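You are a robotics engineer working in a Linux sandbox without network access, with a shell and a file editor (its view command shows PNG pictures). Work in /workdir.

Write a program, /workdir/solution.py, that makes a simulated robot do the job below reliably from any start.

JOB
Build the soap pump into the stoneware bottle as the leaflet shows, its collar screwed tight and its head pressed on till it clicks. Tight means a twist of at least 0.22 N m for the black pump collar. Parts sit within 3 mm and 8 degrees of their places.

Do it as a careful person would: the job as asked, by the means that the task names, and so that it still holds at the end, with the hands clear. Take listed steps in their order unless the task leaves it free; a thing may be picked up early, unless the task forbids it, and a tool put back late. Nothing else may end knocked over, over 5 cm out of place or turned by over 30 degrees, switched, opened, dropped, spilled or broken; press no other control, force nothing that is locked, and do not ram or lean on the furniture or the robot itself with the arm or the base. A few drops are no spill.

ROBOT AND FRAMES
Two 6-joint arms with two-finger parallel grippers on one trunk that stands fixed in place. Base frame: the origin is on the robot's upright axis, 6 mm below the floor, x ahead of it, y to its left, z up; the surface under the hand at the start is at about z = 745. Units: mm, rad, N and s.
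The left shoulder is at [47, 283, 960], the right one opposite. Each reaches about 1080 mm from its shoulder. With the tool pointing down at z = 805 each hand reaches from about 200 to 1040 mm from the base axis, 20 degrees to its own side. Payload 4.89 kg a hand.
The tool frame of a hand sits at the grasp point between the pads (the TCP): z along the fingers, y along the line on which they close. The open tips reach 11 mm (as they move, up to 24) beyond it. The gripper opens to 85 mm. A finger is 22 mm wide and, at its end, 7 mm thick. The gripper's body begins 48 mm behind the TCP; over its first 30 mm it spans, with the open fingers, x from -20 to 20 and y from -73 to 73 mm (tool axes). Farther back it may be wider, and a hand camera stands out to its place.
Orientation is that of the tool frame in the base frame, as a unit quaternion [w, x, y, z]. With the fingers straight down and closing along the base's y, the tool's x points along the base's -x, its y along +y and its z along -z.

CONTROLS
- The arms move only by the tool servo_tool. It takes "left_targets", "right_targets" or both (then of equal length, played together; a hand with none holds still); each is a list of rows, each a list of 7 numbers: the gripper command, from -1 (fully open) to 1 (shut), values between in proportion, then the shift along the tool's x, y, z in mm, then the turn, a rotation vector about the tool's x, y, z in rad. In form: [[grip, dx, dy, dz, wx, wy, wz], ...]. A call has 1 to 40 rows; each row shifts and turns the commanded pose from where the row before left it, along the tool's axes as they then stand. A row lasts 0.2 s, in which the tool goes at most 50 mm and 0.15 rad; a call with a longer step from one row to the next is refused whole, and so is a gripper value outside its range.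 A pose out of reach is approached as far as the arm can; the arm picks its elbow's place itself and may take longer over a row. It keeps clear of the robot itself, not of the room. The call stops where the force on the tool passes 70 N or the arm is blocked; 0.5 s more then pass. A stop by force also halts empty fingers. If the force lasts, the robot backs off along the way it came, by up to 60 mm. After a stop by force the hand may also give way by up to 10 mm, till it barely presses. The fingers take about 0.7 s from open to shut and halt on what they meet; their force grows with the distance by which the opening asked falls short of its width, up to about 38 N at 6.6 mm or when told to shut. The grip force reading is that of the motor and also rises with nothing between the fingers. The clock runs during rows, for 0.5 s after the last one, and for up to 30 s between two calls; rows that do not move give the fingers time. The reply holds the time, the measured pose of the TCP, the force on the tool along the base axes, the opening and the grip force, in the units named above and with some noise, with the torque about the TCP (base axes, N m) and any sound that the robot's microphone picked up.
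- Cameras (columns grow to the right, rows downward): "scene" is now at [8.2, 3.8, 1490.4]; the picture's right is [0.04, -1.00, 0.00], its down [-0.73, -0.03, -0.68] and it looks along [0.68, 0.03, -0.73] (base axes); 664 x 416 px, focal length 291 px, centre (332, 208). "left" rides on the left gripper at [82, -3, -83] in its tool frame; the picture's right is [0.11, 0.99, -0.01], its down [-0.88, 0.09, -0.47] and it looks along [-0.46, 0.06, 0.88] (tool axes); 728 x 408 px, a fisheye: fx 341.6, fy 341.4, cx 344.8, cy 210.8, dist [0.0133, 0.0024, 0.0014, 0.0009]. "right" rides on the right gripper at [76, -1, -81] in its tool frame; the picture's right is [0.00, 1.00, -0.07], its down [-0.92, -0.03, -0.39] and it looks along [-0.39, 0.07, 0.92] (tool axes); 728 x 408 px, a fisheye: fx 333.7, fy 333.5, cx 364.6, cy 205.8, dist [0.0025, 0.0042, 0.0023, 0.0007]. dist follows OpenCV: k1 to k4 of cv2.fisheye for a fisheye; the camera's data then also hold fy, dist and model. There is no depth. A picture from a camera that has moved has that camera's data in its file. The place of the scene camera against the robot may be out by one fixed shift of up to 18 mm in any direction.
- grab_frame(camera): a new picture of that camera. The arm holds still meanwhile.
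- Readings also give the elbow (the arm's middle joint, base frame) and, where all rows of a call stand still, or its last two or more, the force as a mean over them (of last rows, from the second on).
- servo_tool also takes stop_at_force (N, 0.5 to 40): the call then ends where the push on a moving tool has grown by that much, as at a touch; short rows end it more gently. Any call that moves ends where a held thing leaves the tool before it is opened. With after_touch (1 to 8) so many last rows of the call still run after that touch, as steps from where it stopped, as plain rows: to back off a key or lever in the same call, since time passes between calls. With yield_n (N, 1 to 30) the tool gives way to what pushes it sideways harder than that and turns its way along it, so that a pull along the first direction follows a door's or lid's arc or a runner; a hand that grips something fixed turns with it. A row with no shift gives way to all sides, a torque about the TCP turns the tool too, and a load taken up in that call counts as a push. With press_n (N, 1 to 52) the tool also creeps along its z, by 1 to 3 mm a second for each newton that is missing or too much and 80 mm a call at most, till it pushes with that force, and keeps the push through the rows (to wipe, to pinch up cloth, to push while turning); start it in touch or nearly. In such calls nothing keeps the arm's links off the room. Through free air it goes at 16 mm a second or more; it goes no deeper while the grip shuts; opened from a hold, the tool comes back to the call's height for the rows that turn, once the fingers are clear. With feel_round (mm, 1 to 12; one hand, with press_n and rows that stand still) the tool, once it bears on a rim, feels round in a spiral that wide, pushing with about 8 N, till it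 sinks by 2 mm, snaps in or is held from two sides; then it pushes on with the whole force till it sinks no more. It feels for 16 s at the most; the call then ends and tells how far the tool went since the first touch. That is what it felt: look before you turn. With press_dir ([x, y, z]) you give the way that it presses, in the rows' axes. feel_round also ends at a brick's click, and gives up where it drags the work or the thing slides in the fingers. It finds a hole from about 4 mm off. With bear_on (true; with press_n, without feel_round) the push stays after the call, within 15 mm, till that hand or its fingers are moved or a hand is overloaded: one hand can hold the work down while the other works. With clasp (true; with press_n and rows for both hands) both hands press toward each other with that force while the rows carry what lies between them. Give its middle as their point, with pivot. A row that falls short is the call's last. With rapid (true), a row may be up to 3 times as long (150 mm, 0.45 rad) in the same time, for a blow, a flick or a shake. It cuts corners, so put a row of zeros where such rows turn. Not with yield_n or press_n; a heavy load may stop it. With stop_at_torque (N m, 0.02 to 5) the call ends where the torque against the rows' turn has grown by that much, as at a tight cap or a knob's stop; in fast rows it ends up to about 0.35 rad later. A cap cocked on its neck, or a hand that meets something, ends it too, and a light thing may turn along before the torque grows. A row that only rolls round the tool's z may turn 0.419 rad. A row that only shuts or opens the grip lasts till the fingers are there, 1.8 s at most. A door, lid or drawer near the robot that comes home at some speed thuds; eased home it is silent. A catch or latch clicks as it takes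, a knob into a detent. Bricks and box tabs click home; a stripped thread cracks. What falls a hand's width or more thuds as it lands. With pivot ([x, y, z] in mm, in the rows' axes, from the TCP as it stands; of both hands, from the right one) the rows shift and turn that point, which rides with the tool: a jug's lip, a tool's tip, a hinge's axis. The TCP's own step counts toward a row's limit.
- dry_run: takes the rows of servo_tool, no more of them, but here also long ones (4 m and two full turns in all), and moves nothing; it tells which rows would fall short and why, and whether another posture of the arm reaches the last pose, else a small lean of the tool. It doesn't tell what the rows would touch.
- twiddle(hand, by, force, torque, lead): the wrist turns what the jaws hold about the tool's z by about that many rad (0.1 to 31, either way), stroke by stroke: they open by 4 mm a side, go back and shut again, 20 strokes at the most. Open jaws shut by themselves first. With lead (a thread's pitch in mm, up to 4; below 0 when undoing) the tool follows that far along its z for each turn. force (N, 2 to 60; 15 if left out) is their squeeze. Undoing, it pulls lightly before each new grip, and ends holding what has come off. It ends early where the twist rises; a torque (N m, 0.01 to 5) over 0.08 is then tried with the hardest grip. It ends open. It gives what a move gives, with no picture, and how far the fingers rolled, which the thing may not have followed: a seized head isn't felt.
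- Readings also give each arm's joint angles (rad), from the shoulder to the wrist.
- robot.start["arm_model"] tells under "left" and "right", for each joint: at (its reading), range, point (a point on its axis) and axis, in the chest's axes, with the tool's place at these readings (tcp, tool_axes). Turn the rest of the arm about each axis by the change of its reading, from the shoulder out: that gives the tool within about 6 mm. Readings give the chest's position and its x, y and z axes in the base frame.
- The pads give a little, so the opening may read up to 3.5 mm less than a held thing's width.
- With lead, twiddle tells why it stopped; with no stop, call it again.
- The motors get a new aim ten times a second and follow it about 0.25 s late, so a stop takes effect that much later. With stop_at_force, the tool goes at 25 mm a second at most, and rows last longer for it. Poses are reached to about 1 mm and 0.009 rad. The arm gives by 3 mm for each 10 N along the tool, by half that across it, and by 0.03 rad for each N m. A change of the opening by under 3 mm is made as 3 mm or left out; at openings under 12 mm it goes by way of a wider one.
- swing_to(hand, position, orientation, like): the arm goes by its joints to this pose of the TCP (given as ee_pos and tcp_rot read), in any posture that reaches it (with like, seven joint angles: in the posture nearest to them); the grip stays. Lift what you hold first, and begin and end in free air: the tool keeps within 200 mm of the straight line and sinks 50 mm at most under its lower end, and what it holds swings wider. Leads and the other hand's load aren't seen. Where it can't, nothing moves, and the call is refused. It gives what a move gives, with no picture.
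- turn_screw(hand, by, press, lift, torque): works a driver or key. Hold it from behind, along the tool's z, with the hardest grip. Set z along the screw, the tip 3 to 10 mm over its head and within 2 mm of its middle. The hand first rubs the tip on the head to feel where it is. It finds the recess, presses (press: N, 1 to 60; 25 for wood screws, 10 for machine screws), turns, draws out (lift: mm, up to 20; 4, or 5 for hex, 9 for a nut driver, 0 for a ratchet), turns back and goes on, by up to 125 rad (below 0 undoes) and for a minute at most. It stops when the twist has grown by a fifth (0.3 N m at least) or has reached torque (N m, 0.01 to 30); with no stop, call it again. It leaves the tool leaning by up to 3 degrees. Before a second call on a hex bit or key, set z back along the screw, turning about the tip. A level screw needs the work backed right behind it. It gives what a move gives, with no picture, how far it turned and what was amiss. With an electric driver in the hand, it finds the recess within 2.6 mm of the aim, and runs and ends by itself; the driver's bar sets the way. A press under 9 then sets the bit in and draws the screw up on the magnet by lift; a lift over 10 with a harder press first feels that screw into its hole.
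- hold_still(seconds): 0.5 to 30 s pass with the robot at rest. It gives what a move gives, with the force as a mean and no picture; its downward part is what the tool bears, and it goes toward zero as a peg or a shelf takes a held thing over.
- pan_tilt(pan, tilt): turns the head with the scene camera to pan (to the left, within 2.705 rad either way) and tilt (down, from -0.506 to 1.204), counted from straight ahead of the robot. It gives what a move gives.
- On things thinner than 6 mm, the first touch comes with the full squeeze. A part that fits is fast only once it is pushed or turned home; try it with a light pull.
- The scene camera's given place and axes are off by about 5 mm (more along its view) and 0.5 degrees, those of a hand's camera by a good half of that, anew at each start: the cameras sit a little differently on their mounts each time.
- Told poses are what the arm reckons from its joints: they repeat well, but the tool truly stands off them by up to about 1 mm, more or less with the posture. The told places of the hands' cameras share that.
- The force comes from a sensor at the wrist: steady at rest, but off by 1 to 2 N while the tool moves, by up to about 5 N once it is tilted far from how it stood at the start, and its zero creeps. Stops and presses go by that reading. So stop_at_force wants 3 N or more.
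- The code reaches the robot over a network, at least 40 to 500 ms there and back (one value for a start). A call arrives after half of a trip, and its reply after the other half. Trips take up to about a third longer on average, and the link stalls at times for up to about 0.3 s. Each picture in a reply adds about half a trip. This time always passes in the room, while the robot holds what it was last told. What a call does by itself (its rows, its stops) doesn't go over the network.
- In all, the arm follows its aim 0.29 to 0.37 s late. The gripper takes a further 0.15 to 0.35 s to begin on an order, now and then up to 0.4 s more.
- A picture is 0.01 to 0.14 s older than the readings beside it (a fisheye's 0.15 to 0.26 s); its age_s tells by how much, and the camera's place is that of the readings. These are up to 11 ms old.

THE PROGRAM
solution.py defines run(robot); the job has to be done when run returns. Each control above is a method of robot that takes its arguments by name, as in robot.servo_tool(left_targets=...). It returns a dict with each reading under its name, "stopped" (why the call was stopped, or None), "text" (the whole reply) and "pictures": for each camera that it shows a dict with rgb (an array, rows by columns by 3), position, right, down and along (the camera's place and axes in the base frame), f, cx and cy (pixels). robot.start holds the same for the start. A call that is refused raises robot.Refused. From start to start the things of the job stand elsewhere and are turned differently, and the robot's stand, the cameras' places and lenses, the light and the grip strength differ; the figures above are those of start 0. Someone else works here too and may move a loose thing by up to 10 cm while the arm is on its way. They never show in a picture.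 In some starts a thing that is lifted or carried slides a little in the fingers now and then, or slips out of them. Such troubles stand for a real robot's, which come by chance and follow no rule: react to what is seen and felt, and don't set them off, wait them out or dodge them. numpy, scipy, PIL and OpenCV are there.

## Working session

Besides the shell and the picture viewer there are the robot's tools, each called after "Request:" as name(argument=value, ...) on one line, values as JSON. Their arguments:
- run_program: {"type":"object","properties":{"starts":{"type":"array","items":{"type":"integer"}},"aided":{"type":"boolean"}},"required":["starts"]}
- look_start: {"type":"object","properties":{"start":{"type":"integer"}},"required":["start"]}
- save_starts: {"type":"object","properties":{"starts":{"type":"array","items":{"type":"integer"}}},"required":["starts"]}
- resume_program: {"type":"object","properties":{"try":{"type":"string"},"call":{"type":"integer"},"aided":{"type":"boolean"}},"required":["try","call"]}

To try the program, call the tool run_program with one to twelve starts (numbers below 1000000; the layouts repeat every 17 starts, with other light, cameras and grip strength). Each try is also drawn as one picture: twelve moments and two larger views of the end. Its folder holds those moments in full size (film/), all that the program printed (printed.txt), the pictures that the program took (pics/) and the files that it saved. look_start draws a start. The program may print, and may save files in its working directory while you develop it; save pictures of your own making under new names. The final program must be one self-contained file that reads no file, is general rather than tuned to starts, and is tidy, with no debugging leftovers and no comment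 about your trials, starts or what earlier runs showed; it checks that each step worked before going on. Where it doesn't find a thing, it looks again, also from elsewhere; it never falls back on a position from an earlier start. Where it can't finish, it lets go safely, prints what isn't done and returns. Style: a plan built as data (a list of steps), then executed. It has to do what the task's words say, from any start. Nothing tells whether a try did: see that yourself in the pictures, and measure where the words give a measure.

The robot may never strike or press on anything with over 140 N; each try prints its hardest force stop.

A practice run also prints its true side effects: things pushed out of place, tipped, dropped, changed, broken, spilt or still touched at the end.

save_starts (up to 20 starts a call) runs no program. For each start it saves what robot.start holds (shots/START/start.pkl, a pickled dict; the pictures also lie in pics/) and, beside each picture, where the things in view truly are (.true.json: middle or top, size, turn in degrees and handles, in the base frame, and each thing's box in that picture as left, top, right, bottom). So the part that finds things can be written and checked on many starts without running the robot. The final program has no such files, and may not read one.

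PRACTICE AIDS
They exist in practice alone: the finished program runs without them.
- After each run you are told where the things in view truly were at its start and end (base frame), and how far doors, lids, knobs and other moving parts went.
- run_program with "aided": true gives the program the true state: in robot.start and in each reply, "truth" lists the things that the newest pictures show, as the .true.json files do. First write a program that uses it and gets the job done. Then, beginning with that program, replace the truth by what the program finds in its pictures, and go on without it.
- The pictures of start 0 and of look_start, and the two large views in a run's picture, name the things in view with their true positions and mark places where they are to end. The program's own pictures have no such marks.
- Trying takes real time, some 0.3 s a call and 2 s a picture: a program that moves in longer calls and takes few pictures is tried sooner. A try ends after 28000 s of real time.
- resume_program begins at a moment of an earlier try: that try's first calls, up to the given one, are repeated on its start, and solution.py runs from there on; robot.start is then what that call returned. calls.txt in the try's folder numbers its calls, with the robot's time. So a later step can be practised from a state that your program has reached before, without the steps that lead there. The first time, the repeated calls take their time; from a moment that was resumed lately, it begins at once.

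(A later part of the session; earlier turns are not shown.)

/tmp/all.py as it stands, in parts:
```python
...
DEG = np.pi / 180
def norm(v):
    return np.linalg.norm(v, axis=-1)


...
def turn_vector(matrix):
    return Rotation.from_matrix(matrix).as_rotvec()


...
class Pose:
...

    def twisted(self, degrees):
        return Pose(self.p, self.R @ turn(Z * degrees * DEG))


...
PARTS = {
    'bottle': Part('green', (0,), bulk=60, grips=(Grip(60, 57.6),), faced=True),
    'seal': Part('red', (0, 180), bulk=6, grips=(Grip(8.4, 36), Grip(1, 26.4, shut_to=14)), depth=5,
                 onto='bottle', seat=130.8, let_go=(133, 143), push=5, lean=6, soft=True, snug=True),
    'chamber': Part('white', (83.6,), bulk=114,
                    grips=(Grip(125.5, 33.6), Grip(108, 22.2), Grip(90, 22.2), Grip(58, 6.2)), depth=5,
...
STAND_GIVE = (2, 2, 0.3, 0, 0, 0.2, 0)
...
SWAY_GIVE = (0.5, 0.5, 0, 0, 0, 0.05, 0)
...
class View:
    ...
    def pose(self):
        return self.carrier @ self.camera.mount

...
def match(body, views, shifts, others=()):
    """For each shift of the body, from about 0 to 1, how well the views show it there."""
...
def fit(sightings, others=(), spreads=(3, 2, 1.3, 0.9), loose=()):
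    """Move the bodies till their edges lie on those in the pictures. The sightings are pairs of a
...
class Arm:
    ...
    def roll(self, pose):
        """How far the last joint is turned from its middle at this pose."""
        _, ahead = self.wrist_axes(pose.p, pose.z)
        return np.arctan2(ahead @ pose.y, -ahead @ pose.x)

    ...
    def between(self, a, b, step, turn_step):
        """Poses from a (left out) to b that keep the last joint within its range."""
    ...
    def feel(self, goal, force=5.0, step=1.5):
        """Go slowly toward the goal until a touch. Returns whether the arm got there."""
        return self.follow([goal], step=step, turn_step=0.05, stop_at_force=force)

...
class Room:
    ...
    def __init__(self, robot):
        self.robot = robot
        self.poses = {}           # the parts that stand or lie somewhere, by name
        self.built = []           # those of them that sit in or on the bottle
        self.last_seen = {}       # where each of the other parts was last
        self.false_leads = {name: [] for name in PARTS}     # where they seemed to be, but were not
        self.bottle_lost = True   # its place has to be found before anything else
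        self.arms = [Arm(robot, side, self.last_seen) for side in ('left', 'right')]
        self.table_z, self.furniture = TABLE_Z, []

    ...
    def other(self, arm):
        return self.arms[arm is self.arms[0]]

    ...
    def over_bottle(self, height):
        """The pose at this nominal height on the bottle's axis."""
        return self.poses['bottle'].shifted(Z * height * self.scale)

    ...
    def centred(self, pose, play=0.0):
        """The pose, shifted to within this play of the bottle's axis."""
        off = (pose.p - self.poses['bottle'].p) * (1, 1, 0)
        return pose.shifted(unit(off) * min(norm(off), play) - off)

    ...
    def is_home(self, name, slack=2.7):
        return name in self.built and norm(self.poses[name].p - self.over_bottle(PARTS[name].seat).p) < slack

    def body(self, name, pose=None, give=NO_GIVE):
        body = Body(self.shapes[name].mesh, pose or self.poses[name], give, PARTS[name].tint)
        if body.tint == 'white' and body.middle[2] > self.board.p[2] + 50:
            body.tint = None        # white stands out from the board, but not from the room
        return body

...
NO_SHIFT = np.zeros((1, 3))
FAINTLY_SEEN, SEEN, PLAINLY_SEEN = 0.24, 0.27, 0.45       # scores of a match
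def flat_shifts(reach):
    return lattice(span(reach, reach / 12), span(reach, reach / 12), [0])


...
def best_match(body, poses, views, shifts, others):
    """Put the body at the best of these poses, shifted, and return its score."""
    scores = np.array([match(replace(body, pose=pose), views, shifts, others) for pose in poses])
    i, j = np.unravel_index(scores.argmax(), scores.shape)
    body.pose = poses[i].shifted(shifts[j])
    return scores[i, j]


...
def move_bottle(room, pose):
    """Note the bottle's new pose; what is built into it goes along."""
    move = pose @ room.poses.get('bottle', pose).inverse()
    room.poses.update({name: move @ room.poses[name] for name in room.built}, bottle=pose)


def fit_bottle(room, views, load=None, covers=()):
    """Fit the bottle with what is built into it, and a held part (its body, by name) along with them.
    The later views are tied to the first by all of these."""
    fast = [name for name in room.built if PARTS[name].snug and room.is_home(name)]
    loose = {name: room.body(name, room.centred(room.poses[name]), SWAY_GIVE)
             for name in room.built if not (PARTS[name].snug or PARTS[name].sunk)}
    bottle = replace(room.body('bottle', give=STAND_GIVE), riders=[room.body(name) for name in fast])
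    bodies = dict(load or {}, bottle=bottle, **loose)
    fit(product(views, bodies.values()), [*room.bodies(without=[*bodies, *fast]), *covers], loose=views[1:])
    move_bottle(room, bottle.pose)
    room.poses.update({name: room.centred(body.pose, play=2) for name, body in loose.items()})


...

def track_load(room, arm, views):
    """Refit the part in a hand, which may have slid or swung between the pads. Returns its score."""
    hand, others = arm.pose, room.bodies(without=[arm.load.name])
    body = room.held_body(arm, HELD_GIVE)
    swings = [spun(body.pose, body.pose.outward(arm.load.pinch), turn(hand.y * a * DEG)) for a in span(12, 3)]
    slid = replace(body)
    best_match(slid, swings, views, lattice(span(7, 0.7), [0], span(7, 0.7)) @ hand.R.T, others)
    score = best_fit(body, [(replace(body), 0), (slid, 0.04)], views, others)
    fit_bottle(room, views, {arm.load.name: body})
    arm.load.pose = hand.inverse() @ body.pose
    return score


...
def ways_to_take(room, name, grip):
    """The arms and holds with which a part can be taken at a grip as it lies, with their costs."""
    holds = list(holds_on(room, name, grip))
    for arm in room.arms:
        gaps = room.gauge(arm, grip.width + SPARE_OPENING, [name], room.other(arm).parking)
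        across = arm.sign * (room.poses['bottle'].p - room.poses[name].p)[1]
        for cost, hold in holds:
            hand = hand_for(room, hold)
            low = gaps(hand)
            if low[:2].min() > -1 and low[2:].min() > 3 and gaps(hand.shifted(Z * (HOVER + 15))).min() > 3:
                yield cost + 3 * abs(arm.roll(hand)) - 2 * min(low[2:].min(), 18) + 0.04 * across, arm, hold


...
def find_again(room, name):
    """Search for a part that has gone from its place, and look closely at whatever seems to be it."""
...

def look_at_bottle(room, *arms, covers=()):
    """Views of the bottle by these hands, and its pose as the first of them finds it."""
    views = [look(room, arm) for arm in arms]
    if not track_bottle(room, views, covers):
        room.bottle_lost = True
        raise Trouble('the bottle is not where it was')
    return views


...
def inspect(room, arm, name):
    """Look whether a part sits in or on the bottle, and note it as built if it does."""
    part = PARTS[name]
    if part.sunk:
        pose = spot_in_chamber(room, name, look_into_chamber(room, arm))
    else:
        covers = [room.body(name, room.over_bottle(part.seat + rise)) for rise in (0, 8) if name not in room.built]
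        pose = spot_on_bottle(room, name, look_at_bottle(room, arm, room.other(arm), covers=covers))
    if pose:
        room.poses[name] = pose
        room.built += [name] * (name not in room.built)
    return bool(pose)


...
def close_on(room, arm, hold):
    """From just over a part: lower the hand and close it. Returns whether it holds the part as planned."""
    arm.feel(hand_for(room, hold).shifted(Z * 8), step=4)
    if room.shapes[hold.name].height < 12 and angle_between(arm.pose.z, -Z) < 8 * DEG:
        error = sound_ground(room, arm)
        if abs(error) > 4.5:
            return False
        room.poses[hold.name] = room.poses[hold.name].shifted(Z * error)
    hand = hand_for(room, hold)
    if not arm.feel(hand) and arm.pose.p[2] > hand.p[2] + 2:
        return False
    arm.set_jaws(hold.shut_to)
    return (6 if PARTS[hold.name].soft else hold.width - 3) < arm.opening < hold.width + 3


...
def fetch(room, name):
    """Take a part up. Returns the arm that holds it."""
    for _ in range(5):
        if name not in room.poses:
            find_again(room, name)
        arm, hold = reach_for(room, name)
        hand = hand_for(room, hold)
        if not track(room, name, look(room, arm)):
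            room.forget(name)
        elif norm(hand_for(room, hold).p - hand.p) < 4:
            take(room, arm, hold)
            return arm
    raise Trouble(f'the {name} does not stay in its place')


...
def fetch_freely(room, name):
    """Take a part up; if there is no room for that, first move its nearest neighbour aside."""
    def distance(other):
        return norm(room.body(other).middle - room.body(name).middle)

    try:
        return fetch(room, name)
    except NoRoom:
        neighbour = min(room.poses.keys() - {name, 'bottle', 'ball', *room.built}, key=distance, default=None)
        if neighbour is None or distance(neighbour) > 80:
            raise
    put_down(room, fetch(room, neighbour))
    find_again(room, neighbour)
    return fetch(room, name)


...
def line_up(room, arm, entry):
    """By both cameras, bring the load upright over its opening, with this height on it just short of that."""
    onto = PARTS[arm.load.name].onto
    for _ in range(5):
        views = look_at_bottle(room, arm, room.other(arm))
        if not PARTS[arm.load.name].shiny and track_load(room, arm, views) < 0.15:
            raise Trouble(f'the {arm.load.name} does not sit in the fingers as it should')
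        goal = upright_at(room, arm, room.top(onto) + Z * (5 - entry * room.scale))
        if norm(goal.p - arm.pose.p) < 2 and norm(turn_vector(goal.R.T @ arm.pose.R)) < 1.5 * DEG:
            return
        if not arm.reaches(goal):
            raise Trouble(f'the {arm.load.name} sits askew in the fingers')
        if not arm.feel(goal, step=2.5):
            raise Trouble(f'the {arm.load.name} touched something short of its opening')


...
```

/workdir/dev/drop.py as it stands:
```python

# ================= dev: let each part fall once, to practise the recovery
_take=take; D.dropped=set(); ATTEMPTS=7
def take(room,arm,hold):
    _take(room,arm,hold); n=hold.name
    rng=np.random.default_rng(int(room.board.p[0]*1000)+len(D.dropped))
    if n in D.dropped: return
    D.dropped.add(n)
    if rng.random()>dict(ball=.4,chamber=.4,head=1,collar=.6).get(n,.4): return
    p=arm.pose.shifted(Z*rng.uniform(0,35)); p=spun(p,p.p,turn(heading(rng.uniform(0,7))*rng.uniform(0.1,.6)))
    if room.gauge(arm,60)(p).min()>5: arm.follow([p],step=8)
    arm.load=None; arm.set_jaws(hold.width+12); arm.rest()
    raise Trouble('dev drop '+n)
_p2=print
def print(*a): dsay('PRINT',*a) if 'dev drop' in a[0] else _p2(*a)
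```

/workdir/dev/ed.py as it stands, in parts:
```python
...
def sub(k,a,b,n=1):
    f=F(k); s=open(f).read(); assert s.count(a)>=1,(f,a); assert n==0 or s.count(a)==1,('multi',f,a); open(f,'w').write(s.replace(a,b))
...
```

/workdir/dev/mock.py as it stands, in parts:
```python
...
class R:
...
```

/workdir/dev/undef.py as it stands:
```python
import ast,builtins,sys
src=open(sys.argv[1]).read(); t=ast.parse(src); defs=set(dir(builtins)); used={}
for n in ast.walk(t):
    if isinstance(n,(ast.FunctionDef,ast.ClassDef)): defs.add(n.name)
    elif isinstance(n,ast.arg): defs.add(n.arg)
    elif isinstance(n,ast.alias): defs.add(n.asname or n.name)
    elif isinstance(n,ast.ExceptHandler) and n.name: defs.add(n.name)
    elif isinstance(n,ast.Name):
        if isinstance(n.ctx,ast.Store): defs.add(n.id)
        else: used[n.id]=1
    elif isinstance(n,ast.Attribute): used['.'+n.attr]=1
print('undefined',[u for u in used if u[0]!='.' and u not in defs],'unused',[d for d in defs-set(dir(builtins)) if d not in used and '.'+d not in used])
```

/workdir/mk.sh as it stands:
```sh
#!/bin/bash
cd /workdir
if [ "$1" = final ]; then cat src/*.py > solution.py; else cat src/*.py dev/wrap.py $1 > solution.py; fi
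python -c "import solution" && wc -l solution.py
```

View /workdir/dev/m.png

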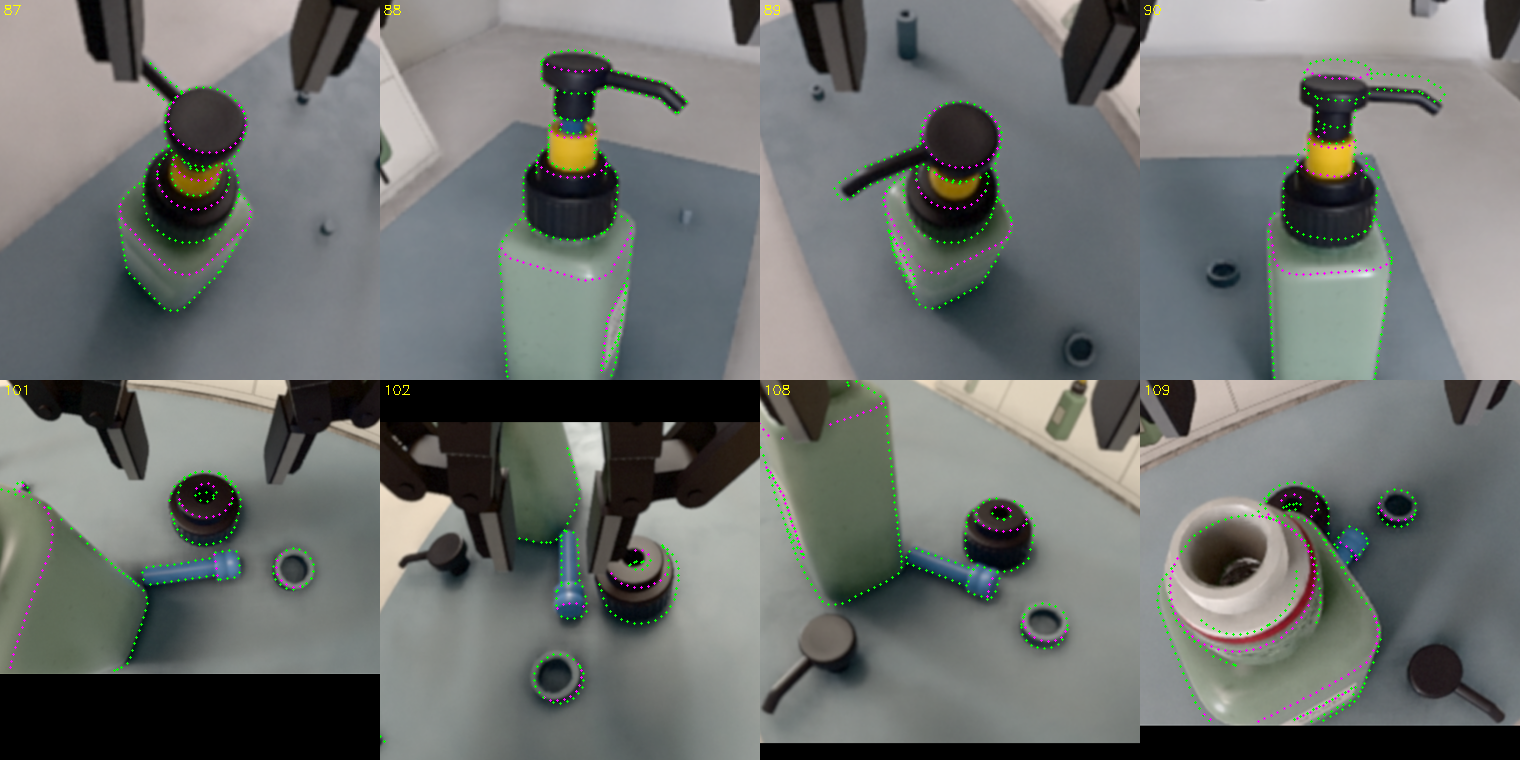

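```bash
cd /workdir && grep -c "unsure" src/f_find.py; cp -r src /tmp/src_047; python - <<'EOF'
import sys; sys.path.insert(0,'dev')
from ed import *
between('f',"def fit_bottle(","def track_load(",
'''def in_the_way(room, fitted, unsure):
    """What may block the view of the fitted parts. The unsure ones may sit on the bottle, at or over their seats."""
    return room.bodies(without=[*fitted, *unsure]) + [room.body(name, room.over_bottle(PARTS[name].seat + rise))
                                                      for name in unsure for rise in (0, 8)]


def fit_bottle(room, views, load=None, unsure=()):
    """Fit the bottle with what is surely built into it, and a held part (its body, by name) along with them.
    The later views are tied to the first by all of these."""
    sure = [name for name in room.built if name not in unsure and not PARTS[name].sunk]
    fast = [name for name in sure if PARTS[name].snug and room.is_home(name)]
    loose = {name: room.body(name, room.centred(room.poses[name]), SWAY_GIVE) for name in sure if not PARTS[name].snug}
    bottle = replace(room.body('bottle', give=STAND_GIVE), riders=[room.body(name) for name in fast])
    bodies = dict(load or {}, bottle=bottle, **loose)
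    fit(product(views, bodies.values()), in_the_way(room, [*bodies, *fast], unsure), loose=views[1:])
    move_bottle(room, bottle.pose)
    room.poses.update({name: room.centred(body.pose, play=2) for name, body in loose.items()})


def track_bottle(room, views, unsure=()):
    """Refit the bottle, which may have shifted a little. Returns whether it is there."""
    bottle, others = room.body('bottle'), in_the_way(room, ['bottle'], unsure)
    best_match(bottle, [bottle.pose.twisted(yaw) for yaw in (0, -6, 6)], views, flat_shifts(6), others)
    move_bottle(room, bottle.pose)
    fit_bottle(room, views, unsure=unsure)
    return match(room.body('bottle'), views, NO_SHIFT, others)[0] > FAINTLY_SEEN


''')
sub('h',"def look_at_bottle(room, *arms, covers=()):","def look_at_bottle(room, *arms, unsure=()):")
sub('h',"track_bottle(room, views, covers)","track_bottle(room, views, unsure)")
sub('h','''        covers = [room.body(name, room.over_bottle(part.seat + rise)) for rise in (0, 8) if name not in room.built]
''','')
sub('h',"covers=covers))","unsure=[name]))")
sub('h','''        if name not in room.poses:
            find_again(room, name)
''','''        for lost in [other for other in PARTS if other not in room.poses]:      # any of them may be in the way
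            find_again(room, lost)
''')
sub('h','''    find_again(room, neighbour)
''','')
sub('h','''    if not arm.feel(hand) and arm.pose.p[2] > hand.p[2] + 2:
        return False
''','''    if not any(arm.feel(hand) or arm.pose.p[2] < hand.p[2] + 2 for _ in range(2)):
        room.blocked_hands.append(hand)
        return False
''')
sub('e','''        self.bottle_lost = True ''','''        self.blocked_hands = []   # poses that a hand could not get down to
        self.bottle_lost = True ''')
sub('a','''    def twisted(''','''    def is_near(self, other, distance, degrees):
        return norm(self.p - other.p) < distance and norm(turn_vector(self.R.T @ other.R)) < degrees * DEG

    def twisted(''')
sub('h',"if norm(goal.p - arm.pose.p) < 2 and norm(turn_vector(goal.R.T @ arm.pose.R)) < 1.5 * DEG:","if goal.is_near(arm.pose, 2, 1.5):")
sub('g','''                yield cost + 3 * abs(arm.roll(hand))''','''                cost += 100 * sum(hand.is_near(blocked, 10, 20) for blocked in room.blocked_hands)
                yield cost + 3 * abs(arm.roll(hand))''')
EOF
cat src/*.py > /tmp/all.py; python dev/undef.py /tmp/all.py; ls runs/047_start225 | head -20; grep -n "covers\|track_bottle\|fit_bottle" dev/mock.py dev/drop.py
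```

```text
0
undefined [] unused ['_', '__matmul__', '__init__']
calls.txt
film
film.png
log2.pkl
pics
printed.txt
solution.py
trace.txt
dev/mock.py:58:over('spot',fake_spot); over('track',lambda *a:rng.random()>rate); over('track_bottle',lambda *a:rng.random()>rate/8); over('track_load',lambda *a:.5)
```

```bash
cd /workdir && cat src/*.py > /tmp/all.py; python dev/undef.py /tmp/all.py; ./mk.sh; awk 'length>120' src/*.py; timeout 500 python dev/mock.py 0.08 7 2>&1 | tail -30
```

```text
undefined [] unused ['__init__', '__matmul__', '_']
2080 solution.py
set the red seal into the neck: the bottle is not where it was
screw the collar tight: the fingers touched something over the collar
The pump is built.
calls 637 pics 133 t 0 real 68 cpu 68
```

```bash
cd /workdir && diff -r /tmp/src_047 src; cat mk.sh; cat dev/p.sh; wc -l src/*.py
```

```text
diff -r /tmp/src_047/a_geometry.py src/a_geometry.py
115a116,118
>     def is_near(self, other, distance, degrees):
>         return norm(self.p - other.p) < distance and norm(turn_vector(self.R.T @ other.R)) < degrees * DEG
> 
diff -r /tmp/src_047/e_room.py src/e_room.py
16a17
>         self.blocked_hands = []   # poses that a hand could not get down to
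diff -r /tmp/src_047/f_find.py src/f_find.py
229,230c229,236
< def fit_bottle(room, views, load=None, covers=()):
<     """Fit the bottle with what is built into it, and a held part (its body, by name) along with them.
---
> def in_the_way(room, fitted, unsure):
>     """What may block the view of the fitted parts. The unsure ones may sit on the bottle, at or over their seats."""
>     return room.bodies(without=[*fitted, *unsure]) + [room.body(name, room.over_bottle(PARTS[name].seat + rise))
>                                                       for name in unsure for rise in (0, 8)]
> 
> 
> def fit_bottle(room, views, load=None, unsure=()):
>     """Fit the bottle with what is surely built into it, and a held part (its body, by name) along with them.
232,234c238,240
<     fast = [name for name in room.built if PARTS[name].snug and room.is_home(name)]
<     loose = {name: room.body(name, room.centred(room.poses[name]), SWAY_GIVE)
<              for name in room.built if not (PARTS[name].snug or PARTS[name].sunk)}
---
>     sure = [name for name in room.built if name not in unsure and not PARTS[name].sunk]
>     fast = [name for name in sure if PARTS[name].snug and room.is_home(name)]
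>     loose = {name: room.body(name, room.centred(room.poses[name]), SWAY_GIVE) for name in sure if not PARTS[name].snug}
237c243
<     fit(product(views, bodies.values()), [*room.bodies(without=[*bodies, *fast]), *covers], loose=views[1:])
---
>     fit(product(views, bodies.values()), in_the_way(room, [*bodies, *fast], unsure), loose=views[1:])
242,247c248,251
< def track_bottle(room, views, covers=()):
<     """Refit the bottle, which may have shifted a little and be partly hidden by the covers.
<     Returns whether it is there."""
<     bottle, others = room.body('bottle'), [*room.bodies(without=['bottle']), *covers]
<     yaws = [bottle.pose.twisted(yaw) for yaw in (0, -6, 6)]
<     best_match(bottle, yaws, views, flat_shifts(6), others)
---
> def track_bottle(room, views, unsure=()):
>     """Refit the bottle, which may have shifted a little. Returns whether it is there."""
>     bottle, others = room.body('bottle'), in_the_way(room, ['bottle'], unsure)
>     best_match(bottle, [bottle.pose.twisted(yaw) for yaw in (0, -6, 6)], views, flat_shifts(6), others)
249c253
<     fit_bottle(room, views, covers=covers)
---
>     fit_bottle(room, views, unsure=unsure)
diff -r /tmp/src_047/g_ways.py src/g_ways.py
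51a52
>                 cost += 100 * sum(hand.is_near(blocked, 10, 20) for blocked in room.blocked_hands)
diff -r /tmp/src_047/h_steps.py src/h_steps.py
125c125
< def look_at_bottle(room, *arms, covers=()):
---
> def look_at_bottle(room, *arms, unsure=()):
128c128
<     if not track_bottle(room, views, covers):
---
>     if not track_bottle(room, views, unsure):
149,150c149
<         covers = [room.body(name, room.over_bottle(part.seat + rise)) for rise in (0, 8) if name not in room.built]
<         pose = spot_on_bottle(room, name, look_at_bottle(room, arm, room.other(arm), covers=covers))
---
>         pose = spot_on_bottle(room, name, look_at_bottle(room, arm, room.other(arm), unsure=[name]))
197c196,197
<     if not arm.feel(hand) and arm.pose.p[2] > hand.p[2] + 2:
---
>     if not any(arm.feel(hand) or arm.pose.p[2] < hand.p[2] + 2 for _ in range(2)):
>         room.blocked_hands.append(hand)
232,233c232,233
<         if name not in room.poses:
<             find_again(room, name)
---
>         for lost in [other for other in PARTS if other not in room.poses]:      # any of them may be in the way
>             find_again(room, lost)
267d266
<     find_again(room, neighbour)
286c285
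<         if norm(goal.p - arm.pose.p) < 2 and norm(turn_vector(goal.R.T @ arm.pose.R)) < 1.5 * DEG:
---
>         if goal.is_near(arm.pose, 2, 1.5):
#!/bin/bash
cd /workdir
if [ "$1" = final ]; then cat src/*.py > solution.py; else cat src/*.py dev/wrap.py $1 > solution.py; fi
python -c "import solution" && wc -l solution.py
#!/bin/bash
# p.sh RUN : troubles per start
for d in /workdir/runs/$1_*; do echo -n "${d##*start}: "; grep PRINT $d/trace.txt | sed 's/.*PRINT //; s/^[^:]*: //; s/dev drop /v/; s/from close by, what looked like/CLOSE/; s/ has slipped.*/ SLIP/; s/the fingers did not get hold of/NOHOLD/; s/the //g' | cut -c1-48 | uniq -c | sed 's/^ *1 //; s/^ *//' | tr '\n' '|'; echo; done
  153 src/a_geometry.py
  195 src/b_shapes.py
  281 src/c_sight.py
  199 src/d_arm.py
  176 src/e_room.py
  298 src/f_find.py
  159 src/g_ways.py
  483 src/h_steps.py
   53 src/i_plan.py
 1997 total
```

Request:
run_program(starts=[230,235,236,237,238,239,240,241,242,243,244,245])

```text
start 230: the program ran to its end; ended at 1004 s after 503 calls; force stops 0; side effects: none; picture: runs/048_start230/film.png
truly, at the start (base frame, mm): red neck seal middle [602.0, 226.0, 748.0], turned -108.0 degrees; white pump chamber middle [802.0, 233.0, 753.0], turned -90.0 degrees; pump spring middle [822.0, 159.0, 757.0], turned -99.0 degrees; blue piston middle [875.0, -111.0, 771.0], turned -165.0 degrees; yellow lock sleeve middle [592.0, -99.0, 743.0], turned -66.0 degrees; black pump collar middle [798.0, 15.0, 758.0], turned 122.0 degrees; black pump head middle [673.0, -37.0, 755.0], turned -55.0 degrees; stoneware bottle middle [709.0, 37.0, 809.0], turned -77.0 degrees
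truly, at the end (base frame, mm): yellow lock sleeve middle [708.0, 37.0, 899.0], turned -14.0 degrees; black pump collar middle [707.0, 36.0, 877.0], turned 106.0 degrees; black pump head middle [691.0, 34.0, 918.0], turned -80.0 degrees; stoneware bottle middle [707.0, 36.0, 809.0], turned -79.0 degrees
set the spring on the ball: the spring has slipped out of the fingers
The pump is built.
calls 503 pics 97 t 1004 real 1842 cpu 54

start 235: the program ran to its end; ended at 1001 s after 529 calls; force stops 0; side effects: none; picture: runs/048_start235/film.png
truly, at the start (base frame, mm): red neck seal middle [575.0, 14.0, 755.0], turned -149.0 degrees; white pump chamber middle [676.0, 98.0, 760.0], turned -82.0 degrees; steel valve ball middle [578.0, 134.0, 767.0], turned -92.0 degrees; pump spring middle [729.0, -239.0, 763.0], turned 149.0 degrees; blue piston middle [704.0, -154.0, 777.0], turned -40.0 degrees; yellow lock sleeve middle [493.0, -68.0, 749.0], turned 133.0 degrees; black pump collar middle [722.0, 55.0, 764.0], turned 110.0 degrees; black pump head middle [547.0, -311.0, 761.0], turned -27.0 degrees; stoneware bottle middle [600.0, -47.0, 815.0], turned -92.0 degrees; pump parts board middle [652.0, -48.0, 772.0], turned -92.0 degrees; pump leaflet middle [909.0, -131.0, 874.0], turned -92.0 degrees
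truly, at the end (base frame, mm): yellow lock sleeve middle [603.0, -45.0, 905.0], turned -158.0 degrees; black pump collar middle [602.0, -46.0, 883.0], turned 21.0 degrees; black pump head middle [586.0, -45.0, 925.0], turned -91.0 degrees; stoneware bottle middle [602.0, -46.0, 815.0], turned -91.0 degrees
The pump is built.
calls 529 pics 101 t 1001 real 1886 cpu 63

start 236: the program ran to its end; ended at 838 s after 437 calls; force stops 0; side effects: none; picture: runs/048_start236/film.png
truly, at the start (base frame, mm): red neck seal middle [706.0, 56.0, 756.0], turned -57.0 degrees; white pump chamber middle [786.0, 166.0, 761.0], turned 76.0 degrees; steel valve ball middle [723.0, 170.0, 769.0], turned -80.0 degrees; pump spring middle [782.0, 122.0, 764.0], turned 44.0 degrees; blue piston middle [849.0, 3.0, 779.0], turned -84.0 degrees; yellow lock sleeve middle [779.0, -264.0, 759.0], turned 20.0 degrees; black pump collar middle [914.0, -189.0, 765.0], turned -76.0 degrees; black pump head middle [668.0, -20.0, 753.0], turned 167.0 degrees; stoneware bottle middle [784.0, -9.0, 819.0], turned -80.0 degrees
truly, at the end (base frame, mm): yellow lock sleeve middle [783.0, -8.0, 912.0], turned 89.0 degrees; black pump collar middle [783.0, -8.0, 889.0], turned 157.0 degrees; black pump head middle [766.0, -11.0, 933.0], turned -81.0 degrees
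The pump is built.
calls 437 pics 86 t 838 real 1526 cpu 49

start 237: the program ran to its end; ended at 1550 s after 918 calls; force stops 0; side effects: none; picture: runs/048_start237/film.png
truly, at the start (base frame, mm): red neck seal middle [700.0, -94.0, 758.0], turned -120.0 degrees; white pump chamber middle [900.0, -14.0, 763.0], turned 78.0 degrees; pump spring middle [925.0, 152.0, 767.0], turned -3.0 degrees; blue piston middle [820.0, -67.0, 781.0], turned -33.0 degrees; yellow lock sleeve middle [583.0, -173.0, 752.0], turned 33.0 degrees; black pump collar middle [775.0, -167.0, 768.0], turned 165.0 degrees; black pump head middle [748.0, -243.0, 765.0], turned -110.0 degrees; stoneware bottle middle [787.0, -25.0, 819.0], turned -95.0 degrees
truly, at the end (base frame, mm): red neck seal middle [787.0, -24.0, 883.0], turned -55.0 degrees; white pump chamber middle [790.0, -24.0, 834.0], turned 125.0 degrees; pump spring middle [925.0, 152.0, 767.0], turned -3.0 degrees; blue piston middle [820.0, -67.0, 781.0], turned -33.0 degrees; yellow lock sleeve middle [583.0, -173.0, 752.0], turned 33.0 degrees; black pump collar middle [775.0, -167.0, 768.0], turned 165.0 degrees; black pump head middle [749.0, -243.0, 765.0], turned -110.0 degrees
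let the ball into the chamber: the ball is not on the bottle
let the ball into the chamber: the ball is not found
let the ball into the chamber: the ball is not found
Not done: let the ball into the chamber; set the s
calls 918 pics 260 t 1550 real 1395 cpu 97

start 238: the program ran to its end; ended at 928 s after 514 calls; force stops 0; side effects: none; picture: runs/048_start238/film.png
truly, at the start (base frame, mm): red neck seal middle [553.0, 170.0, 759.0], turned 127.0 degrees; white pump chamber middle [782.0, 125.0, 764.0], turned -93.0 degrees; steel valve ball middle [613.0, 77.0, 772.0], turned -81.0 degrees; pump spring middle [849.0, -145.0, 768.0], turned 160.0 degrees; blue piston middle [672.0, 67.0, 783.0], turned 55.0 degrees; yellow lock sleeve middle [607.0, -208.0, 762.0], turned -158.0 degrees; black pump collar middle [828.0, -220.0, 769.0], turned -176.0 degrees; black pump head middle [628.0, -254.0, 766.0], turned -178.0 degrees; stoneware bottle middle [671.0, -102.0, 822.0], turned -81.0 degrees
truly, at the end (base frame, mm): yellow lock sleeve middle [672.0, -104.0, 915.0], turned -52.0 degrees; black pump collar middle [672.0, -104.0, 893.0], turned -33.0 degrees; black pump head middle [655.0, -106.0, 935.0], turned -81.0 degrees; stoneware bottle middle [672.0, -104.0, 822.0], turned -80.0 degrees
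The pump is built.
calls 514 pics 100 t 928 real 1712 cpu 63

start 239: the program ran to its end; ended at 968 s after 560 calls; force stops 0; side effects: none; picture: runs/048_start239/film.png
truly, at the start (base frame, mm): red neck seal middle [489.0, 158.0, 747.0], turned -124.0 degrees; white pump chamber middle [686.0, 215.0, 752.0], turned 22.0 degrees; steel valve ball middle [542.0, 278.0, 759.0], turned -88.0 degrees; pump spring middle [672.0, -7.0, 755.0], turned 104.0 degrees; blue piston middle [683.0, 29.0, 770.0], turned -47.0 degrees; yellow lock sleeve middle [486.0, -92.0, 745.0], turned 13.0 degrees; black pump collar middle [740.0, -25.0, 756.0], turned -93.0 degrees; black pump head middle [557.0, -159.0, 753.0], turned -26.0 degrees; stoneware bottle middle [578.0, 99.0, 808.0], turned -88.0 degrees; pump parts board middle [630.0, 101.0, 764.0], turned -88.0 degrees
truly, at the end (base frame, mm): yellow lock sleeve middle [579.0, 97.0, 898.0], turned -129.0 degrees; black pump collar middle [578.0, 97.0, 876.0], turned -117.0 degrees; black pump head middle [562.0, 96.0, 917.0], turned -86.0 degrees; stoneware bottle middle [578.0, 97.0, 808.0], turned -87.0 degrees; pump parts board middle [630.0, 101.0, 764.0], turned -88.0 degrees
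lower the white chamber through the seal: the chamber has slipped out of the fingers
set the spring on the ball: the spring has slipped out of the fingers
The pump is built.
calls 560 pics 109 t 968 real 1788 cpu 73

start 240: the program ran to its end; ended at 845 s after 450 calls; force stops 0; side effects: none; picture: runs/048_start240/film.png
truly, at the start (base frame, mm): red neck seal middle [459.0, -195.0, 753.0], turned -60.0 degrees; white pump chamber middle [759.0, -136.0, 767.0], turned 11.0 degrees; pump spring middle [798.0, -101.0, 771.0], turned 88.0 degrees; blue piston middle [740.0, 75.0, 786.0], turned -146.0 degrees; yellow lock sleeve middle [539.0, -173.0, 756.0], turned 6.0 degrees; black pump collar middle [662.0, -308.0, 772.0], turned 144.0 degrees; black pump head middle [568.0, -263.0, 769.0], turned 55.0 degrees; stoneware bottle middle [677.0, -66.0, 825.0], turned -102.0 degrees; pump parts board middle [730.0, -78.0, 780.0], turned -102.0 degrees
truly, at the end (base frame, mm): yellow lock sleeve middle [677.0, -63.0, 919.0], turned 87.0 degrees; black pump collar middle [677.0, -64.0, 896.0], turned -176.0 degrees; black pump head middle [661.0, -60.0, 939.0], turned -102.0 degrees; stoneware bottle middle [677.0, -64.0, 825.0], turned -103.0 degrees
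The pump is built.
calls 450 pics 82 t 845 real 1662 cpu 47

start 241: the program ran to its end; ended at 1004 s after 506 calls; force stops 0; side effects: none; picture: runs/048_start241/film.png
truly, at the start (base frame, mm): red neck seal middle [716.0, -147.0, 752.0], turned -16.0 degrees; white pump chamber middle [957.0, 218.0, 761.0], turned 5.0 degrees; steel valve ball middle [771.0, 180.0, 768.0], turned -87.0 degrees; pump spring middle [976.0, -128.0, 764.0], turned 101.0 degrees; blue piston middle [916.0, -135.0, 779.0], turned -63.0 degrees; yellow lock sleeve middle [692.0, 20.0, 750.0], turned 5.0 degrees; black pump collar middle [908.0, -213.0, 765.0], turned -89.0 degrees; black pump head middle [786.0, -251.0, 762.0], turned -13.0 degrees; stoneware bottle middle [809.0, -4.0, 818.0], turned -87.0 degrees
truly, at the end (base frame, mm): yellow lock sleeve middle [809.0, -5.0, 911.0], turned -14.0 degrees; black pump collar middle [809.0, -5.0, 888.0], turned 8.0 degrees; black pump head middle [793.0, -6.0, 931.0], turned -87.0 degrees
slide the yellow sleeve onto the piston: the fingers did not get hold of the sleeve
The pump is built.
calls 506 pics 99 t 1004 real 1818 cpu 58

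start 242: the program ran to its end; ended at 765 s after 457 calls; force stops 0; side effects: none; picture: runs/048_start242/film.png
truly, at the start (base frame, mm): red neck seal middle [453.0, 28.0, 754.0], turned -150.0 degrees; white pump chamber middle [653.0, 10.0, 768.0], turned 131.0 degrees; steel valve ball middle [539.0, 203.0, 775.0], turned -87.0 degrees; pump spring middle [704.0, -47.0, 772.0], turned -153.0 degrees; blue piston middle [593.0, 81.0, 786.0], turned -63.0 degrees; yellow lock sleeve middle [499.0, 195.0, 766.0], turned 148.0 degrees; black pump collar middle [753.0, 46.0, 772.0], turned 112.0 degrees; black pump head middle [521.0, -174.0, 769.0], turned -154.0 degrees; stoneware bottle middle [578.0, 24.0, 824.0], turned -87.0 degrees; pump parts board middle [630.0, 27.0, 781.0], turned -87.0 degrees; pump leaflet middle [891.0, 53.0, 882.0], turned -85.0 degrees
truly, at the end (base frame, mm): yellow lock sleeve middle [580.0, 26.0, 914.0], turned 94.0 degrees; black pump collar middle [580.0, 25.0, 892.0], turned -12.0 degrees; black pump head middle [564.0, 25.0, 933.0], turned -88.0 degrees; stoneware bottle middle [580.0, 25.0, 824.0], turned -87.0 degrees; pump parts board middle [630.0, 27.0, 781.0], turned -87.0 degrees
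The pump is built.
calls 457 pics 84 t 764 real 1717 cpu 50

start 243: the program ran to its end; ended at 916 s after 442 calls; force stops 0; side effects: none; picture: runs/048_start243/film.png
truly, at the start (base frame, mm): red neck seal middle [572.0, -138.0, 760.0], turned -76.0 degrees; white pump chamber middle [821.0, 79.0, 764.0], turned -64.0 degrees; steel valve ball middle [638.0, 110.0, 772.0], turned -98.0 degrees; pump spring middle [650.0, -202.0, 768.0], turned -143.0 degrees; blue piston middle [747.0, 139.0, 783.0], turned 43.0 degrees; yellow lock sleeve middle [505.0, -161.0, 754.0], turned 74.0 degrees; black pump collar middle [806.0, -159.0, 769.0], turned 84.0 degrees; black pump head middle [532.0, -297.0, 766.0], turned -174.0 degrees; stoneware bottle middle [642.0, -77.0, 822.0], turned -98.0 degrees; pump parts board middle [695.0, -84.0, 778.0], turned -98.0 degrees
truly, at the end (base frame, mm): yellow lock sleeve middle [639.0, -78.0, 914.0], turned 110.0 degrees; black pump collar middle [639.0, -79.0, 892.0], turned -145.0 degrees; black pump head middle [622.0, -77.0, 934.0], turned -97.0 degrees; stoneware bottle middle [639.0, -79.0, 822.0], turned -97.0 degrees
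The pump is built.
calls 442 pics 84 t 916 real 1783 cpu 52

start 244: the program ran to its end; ended at 1121 s after 570 calls; force stops 0; side effects: none; picture: runs/048_start244/film.png
truly, at the start (base frame, mm): red neck seal middle [505.0, 26.0, 755.0], turned 117.0 degrees; white pump chamber middle [644.0, -2.0, 760.0], turned -48.0 degrees; steel valve ball middle [527.0, 204.0, 768.0], turned -88.0 degrees; pump spring middle [597.0, -152.0, 764.0], turned -163.0 degrees; blue piston middle [698.0, 157.0, 779.0], turned 130.0 degrees; yellow lock sleeve middle [441.0, -106.0, 749.0], turned 114.0 degrees; black pump collar middle [689.0, -174.0, 765.0], turned 152.0 degrees; black pump head middle [359.0, -140.0, 753.0], turned 51.0 degrees; stoneware bottle middle [565.0, 16.0, 819.0], turned -88.0 degrees; pump parts board middle [620.0, 18.0, 773.0], turned -88.0 degrees
truly, at the end (base frame, mm): yellow lock sleeve middle [563.0, 11.0, 914.0], turned 160.0 degrees; black pump collar middle [562.0, 11.0, 891.0], turned -11.0 degrees; black pump head middle [545.0, 11.0, 934.0], turned -92.0 degrees; stoneware bottle middle [562.0, 11.0, 819.0], turned -92.0 degrees; pump parts board middle [620.0, 18.0, 773.0], turned -88.0 degrees
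set the red seal into the neck: the fingers did not get hold of the seal
The pump is built.
calls 570 pics 111 t 1121 real 1841 cpu 91

start 245: the program ran to its end; ended at 826 s after 448 calls; force stops 0; side effects: none; picture: runs/048_start245/film.png
truly, at the start (base frame, mm): red neck seal middle [806.0, 236.0, 747.0], turned -11.0 degrees; white pump chamber middle [935.0, 10.0, 752.0], turned -22.0 degrees; pump spring middle [775.0, 61.0, 755.0], turned 156.0 degrees; blue piston middle [826.0, 126.0, 769.0], turned 41.0 degrees; yellow lock sleeve middle [670.0, -325.0, 749.0], turned 129.0 degrees; black pump collar middle [864.0, -219.0, 756.0], turned -85.0 degrees; black pump head middle [665.0, -189.0, 753.0], turned -158.0 degrees; stoneware bottle middle [766.0, -50.0, 807.0], turned -103.0 degrees; pump parts board middle [816.0, -61.0, 764.0], turned -103.0 degrees
truly, at the end (base frame, mm): yellow lock sleeve middle [767.0, -50.0, 897.0], turned -162.0 degrees; black pump collar middle [767.0, -50.0, 876.0], turned -6.0 degrees; black pump head middle [751.0, -46.0, 917.0], turned -103.0 degrees
The pump is built.
calls 448 pics 84 t 826 real 1617 cpu 45
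```

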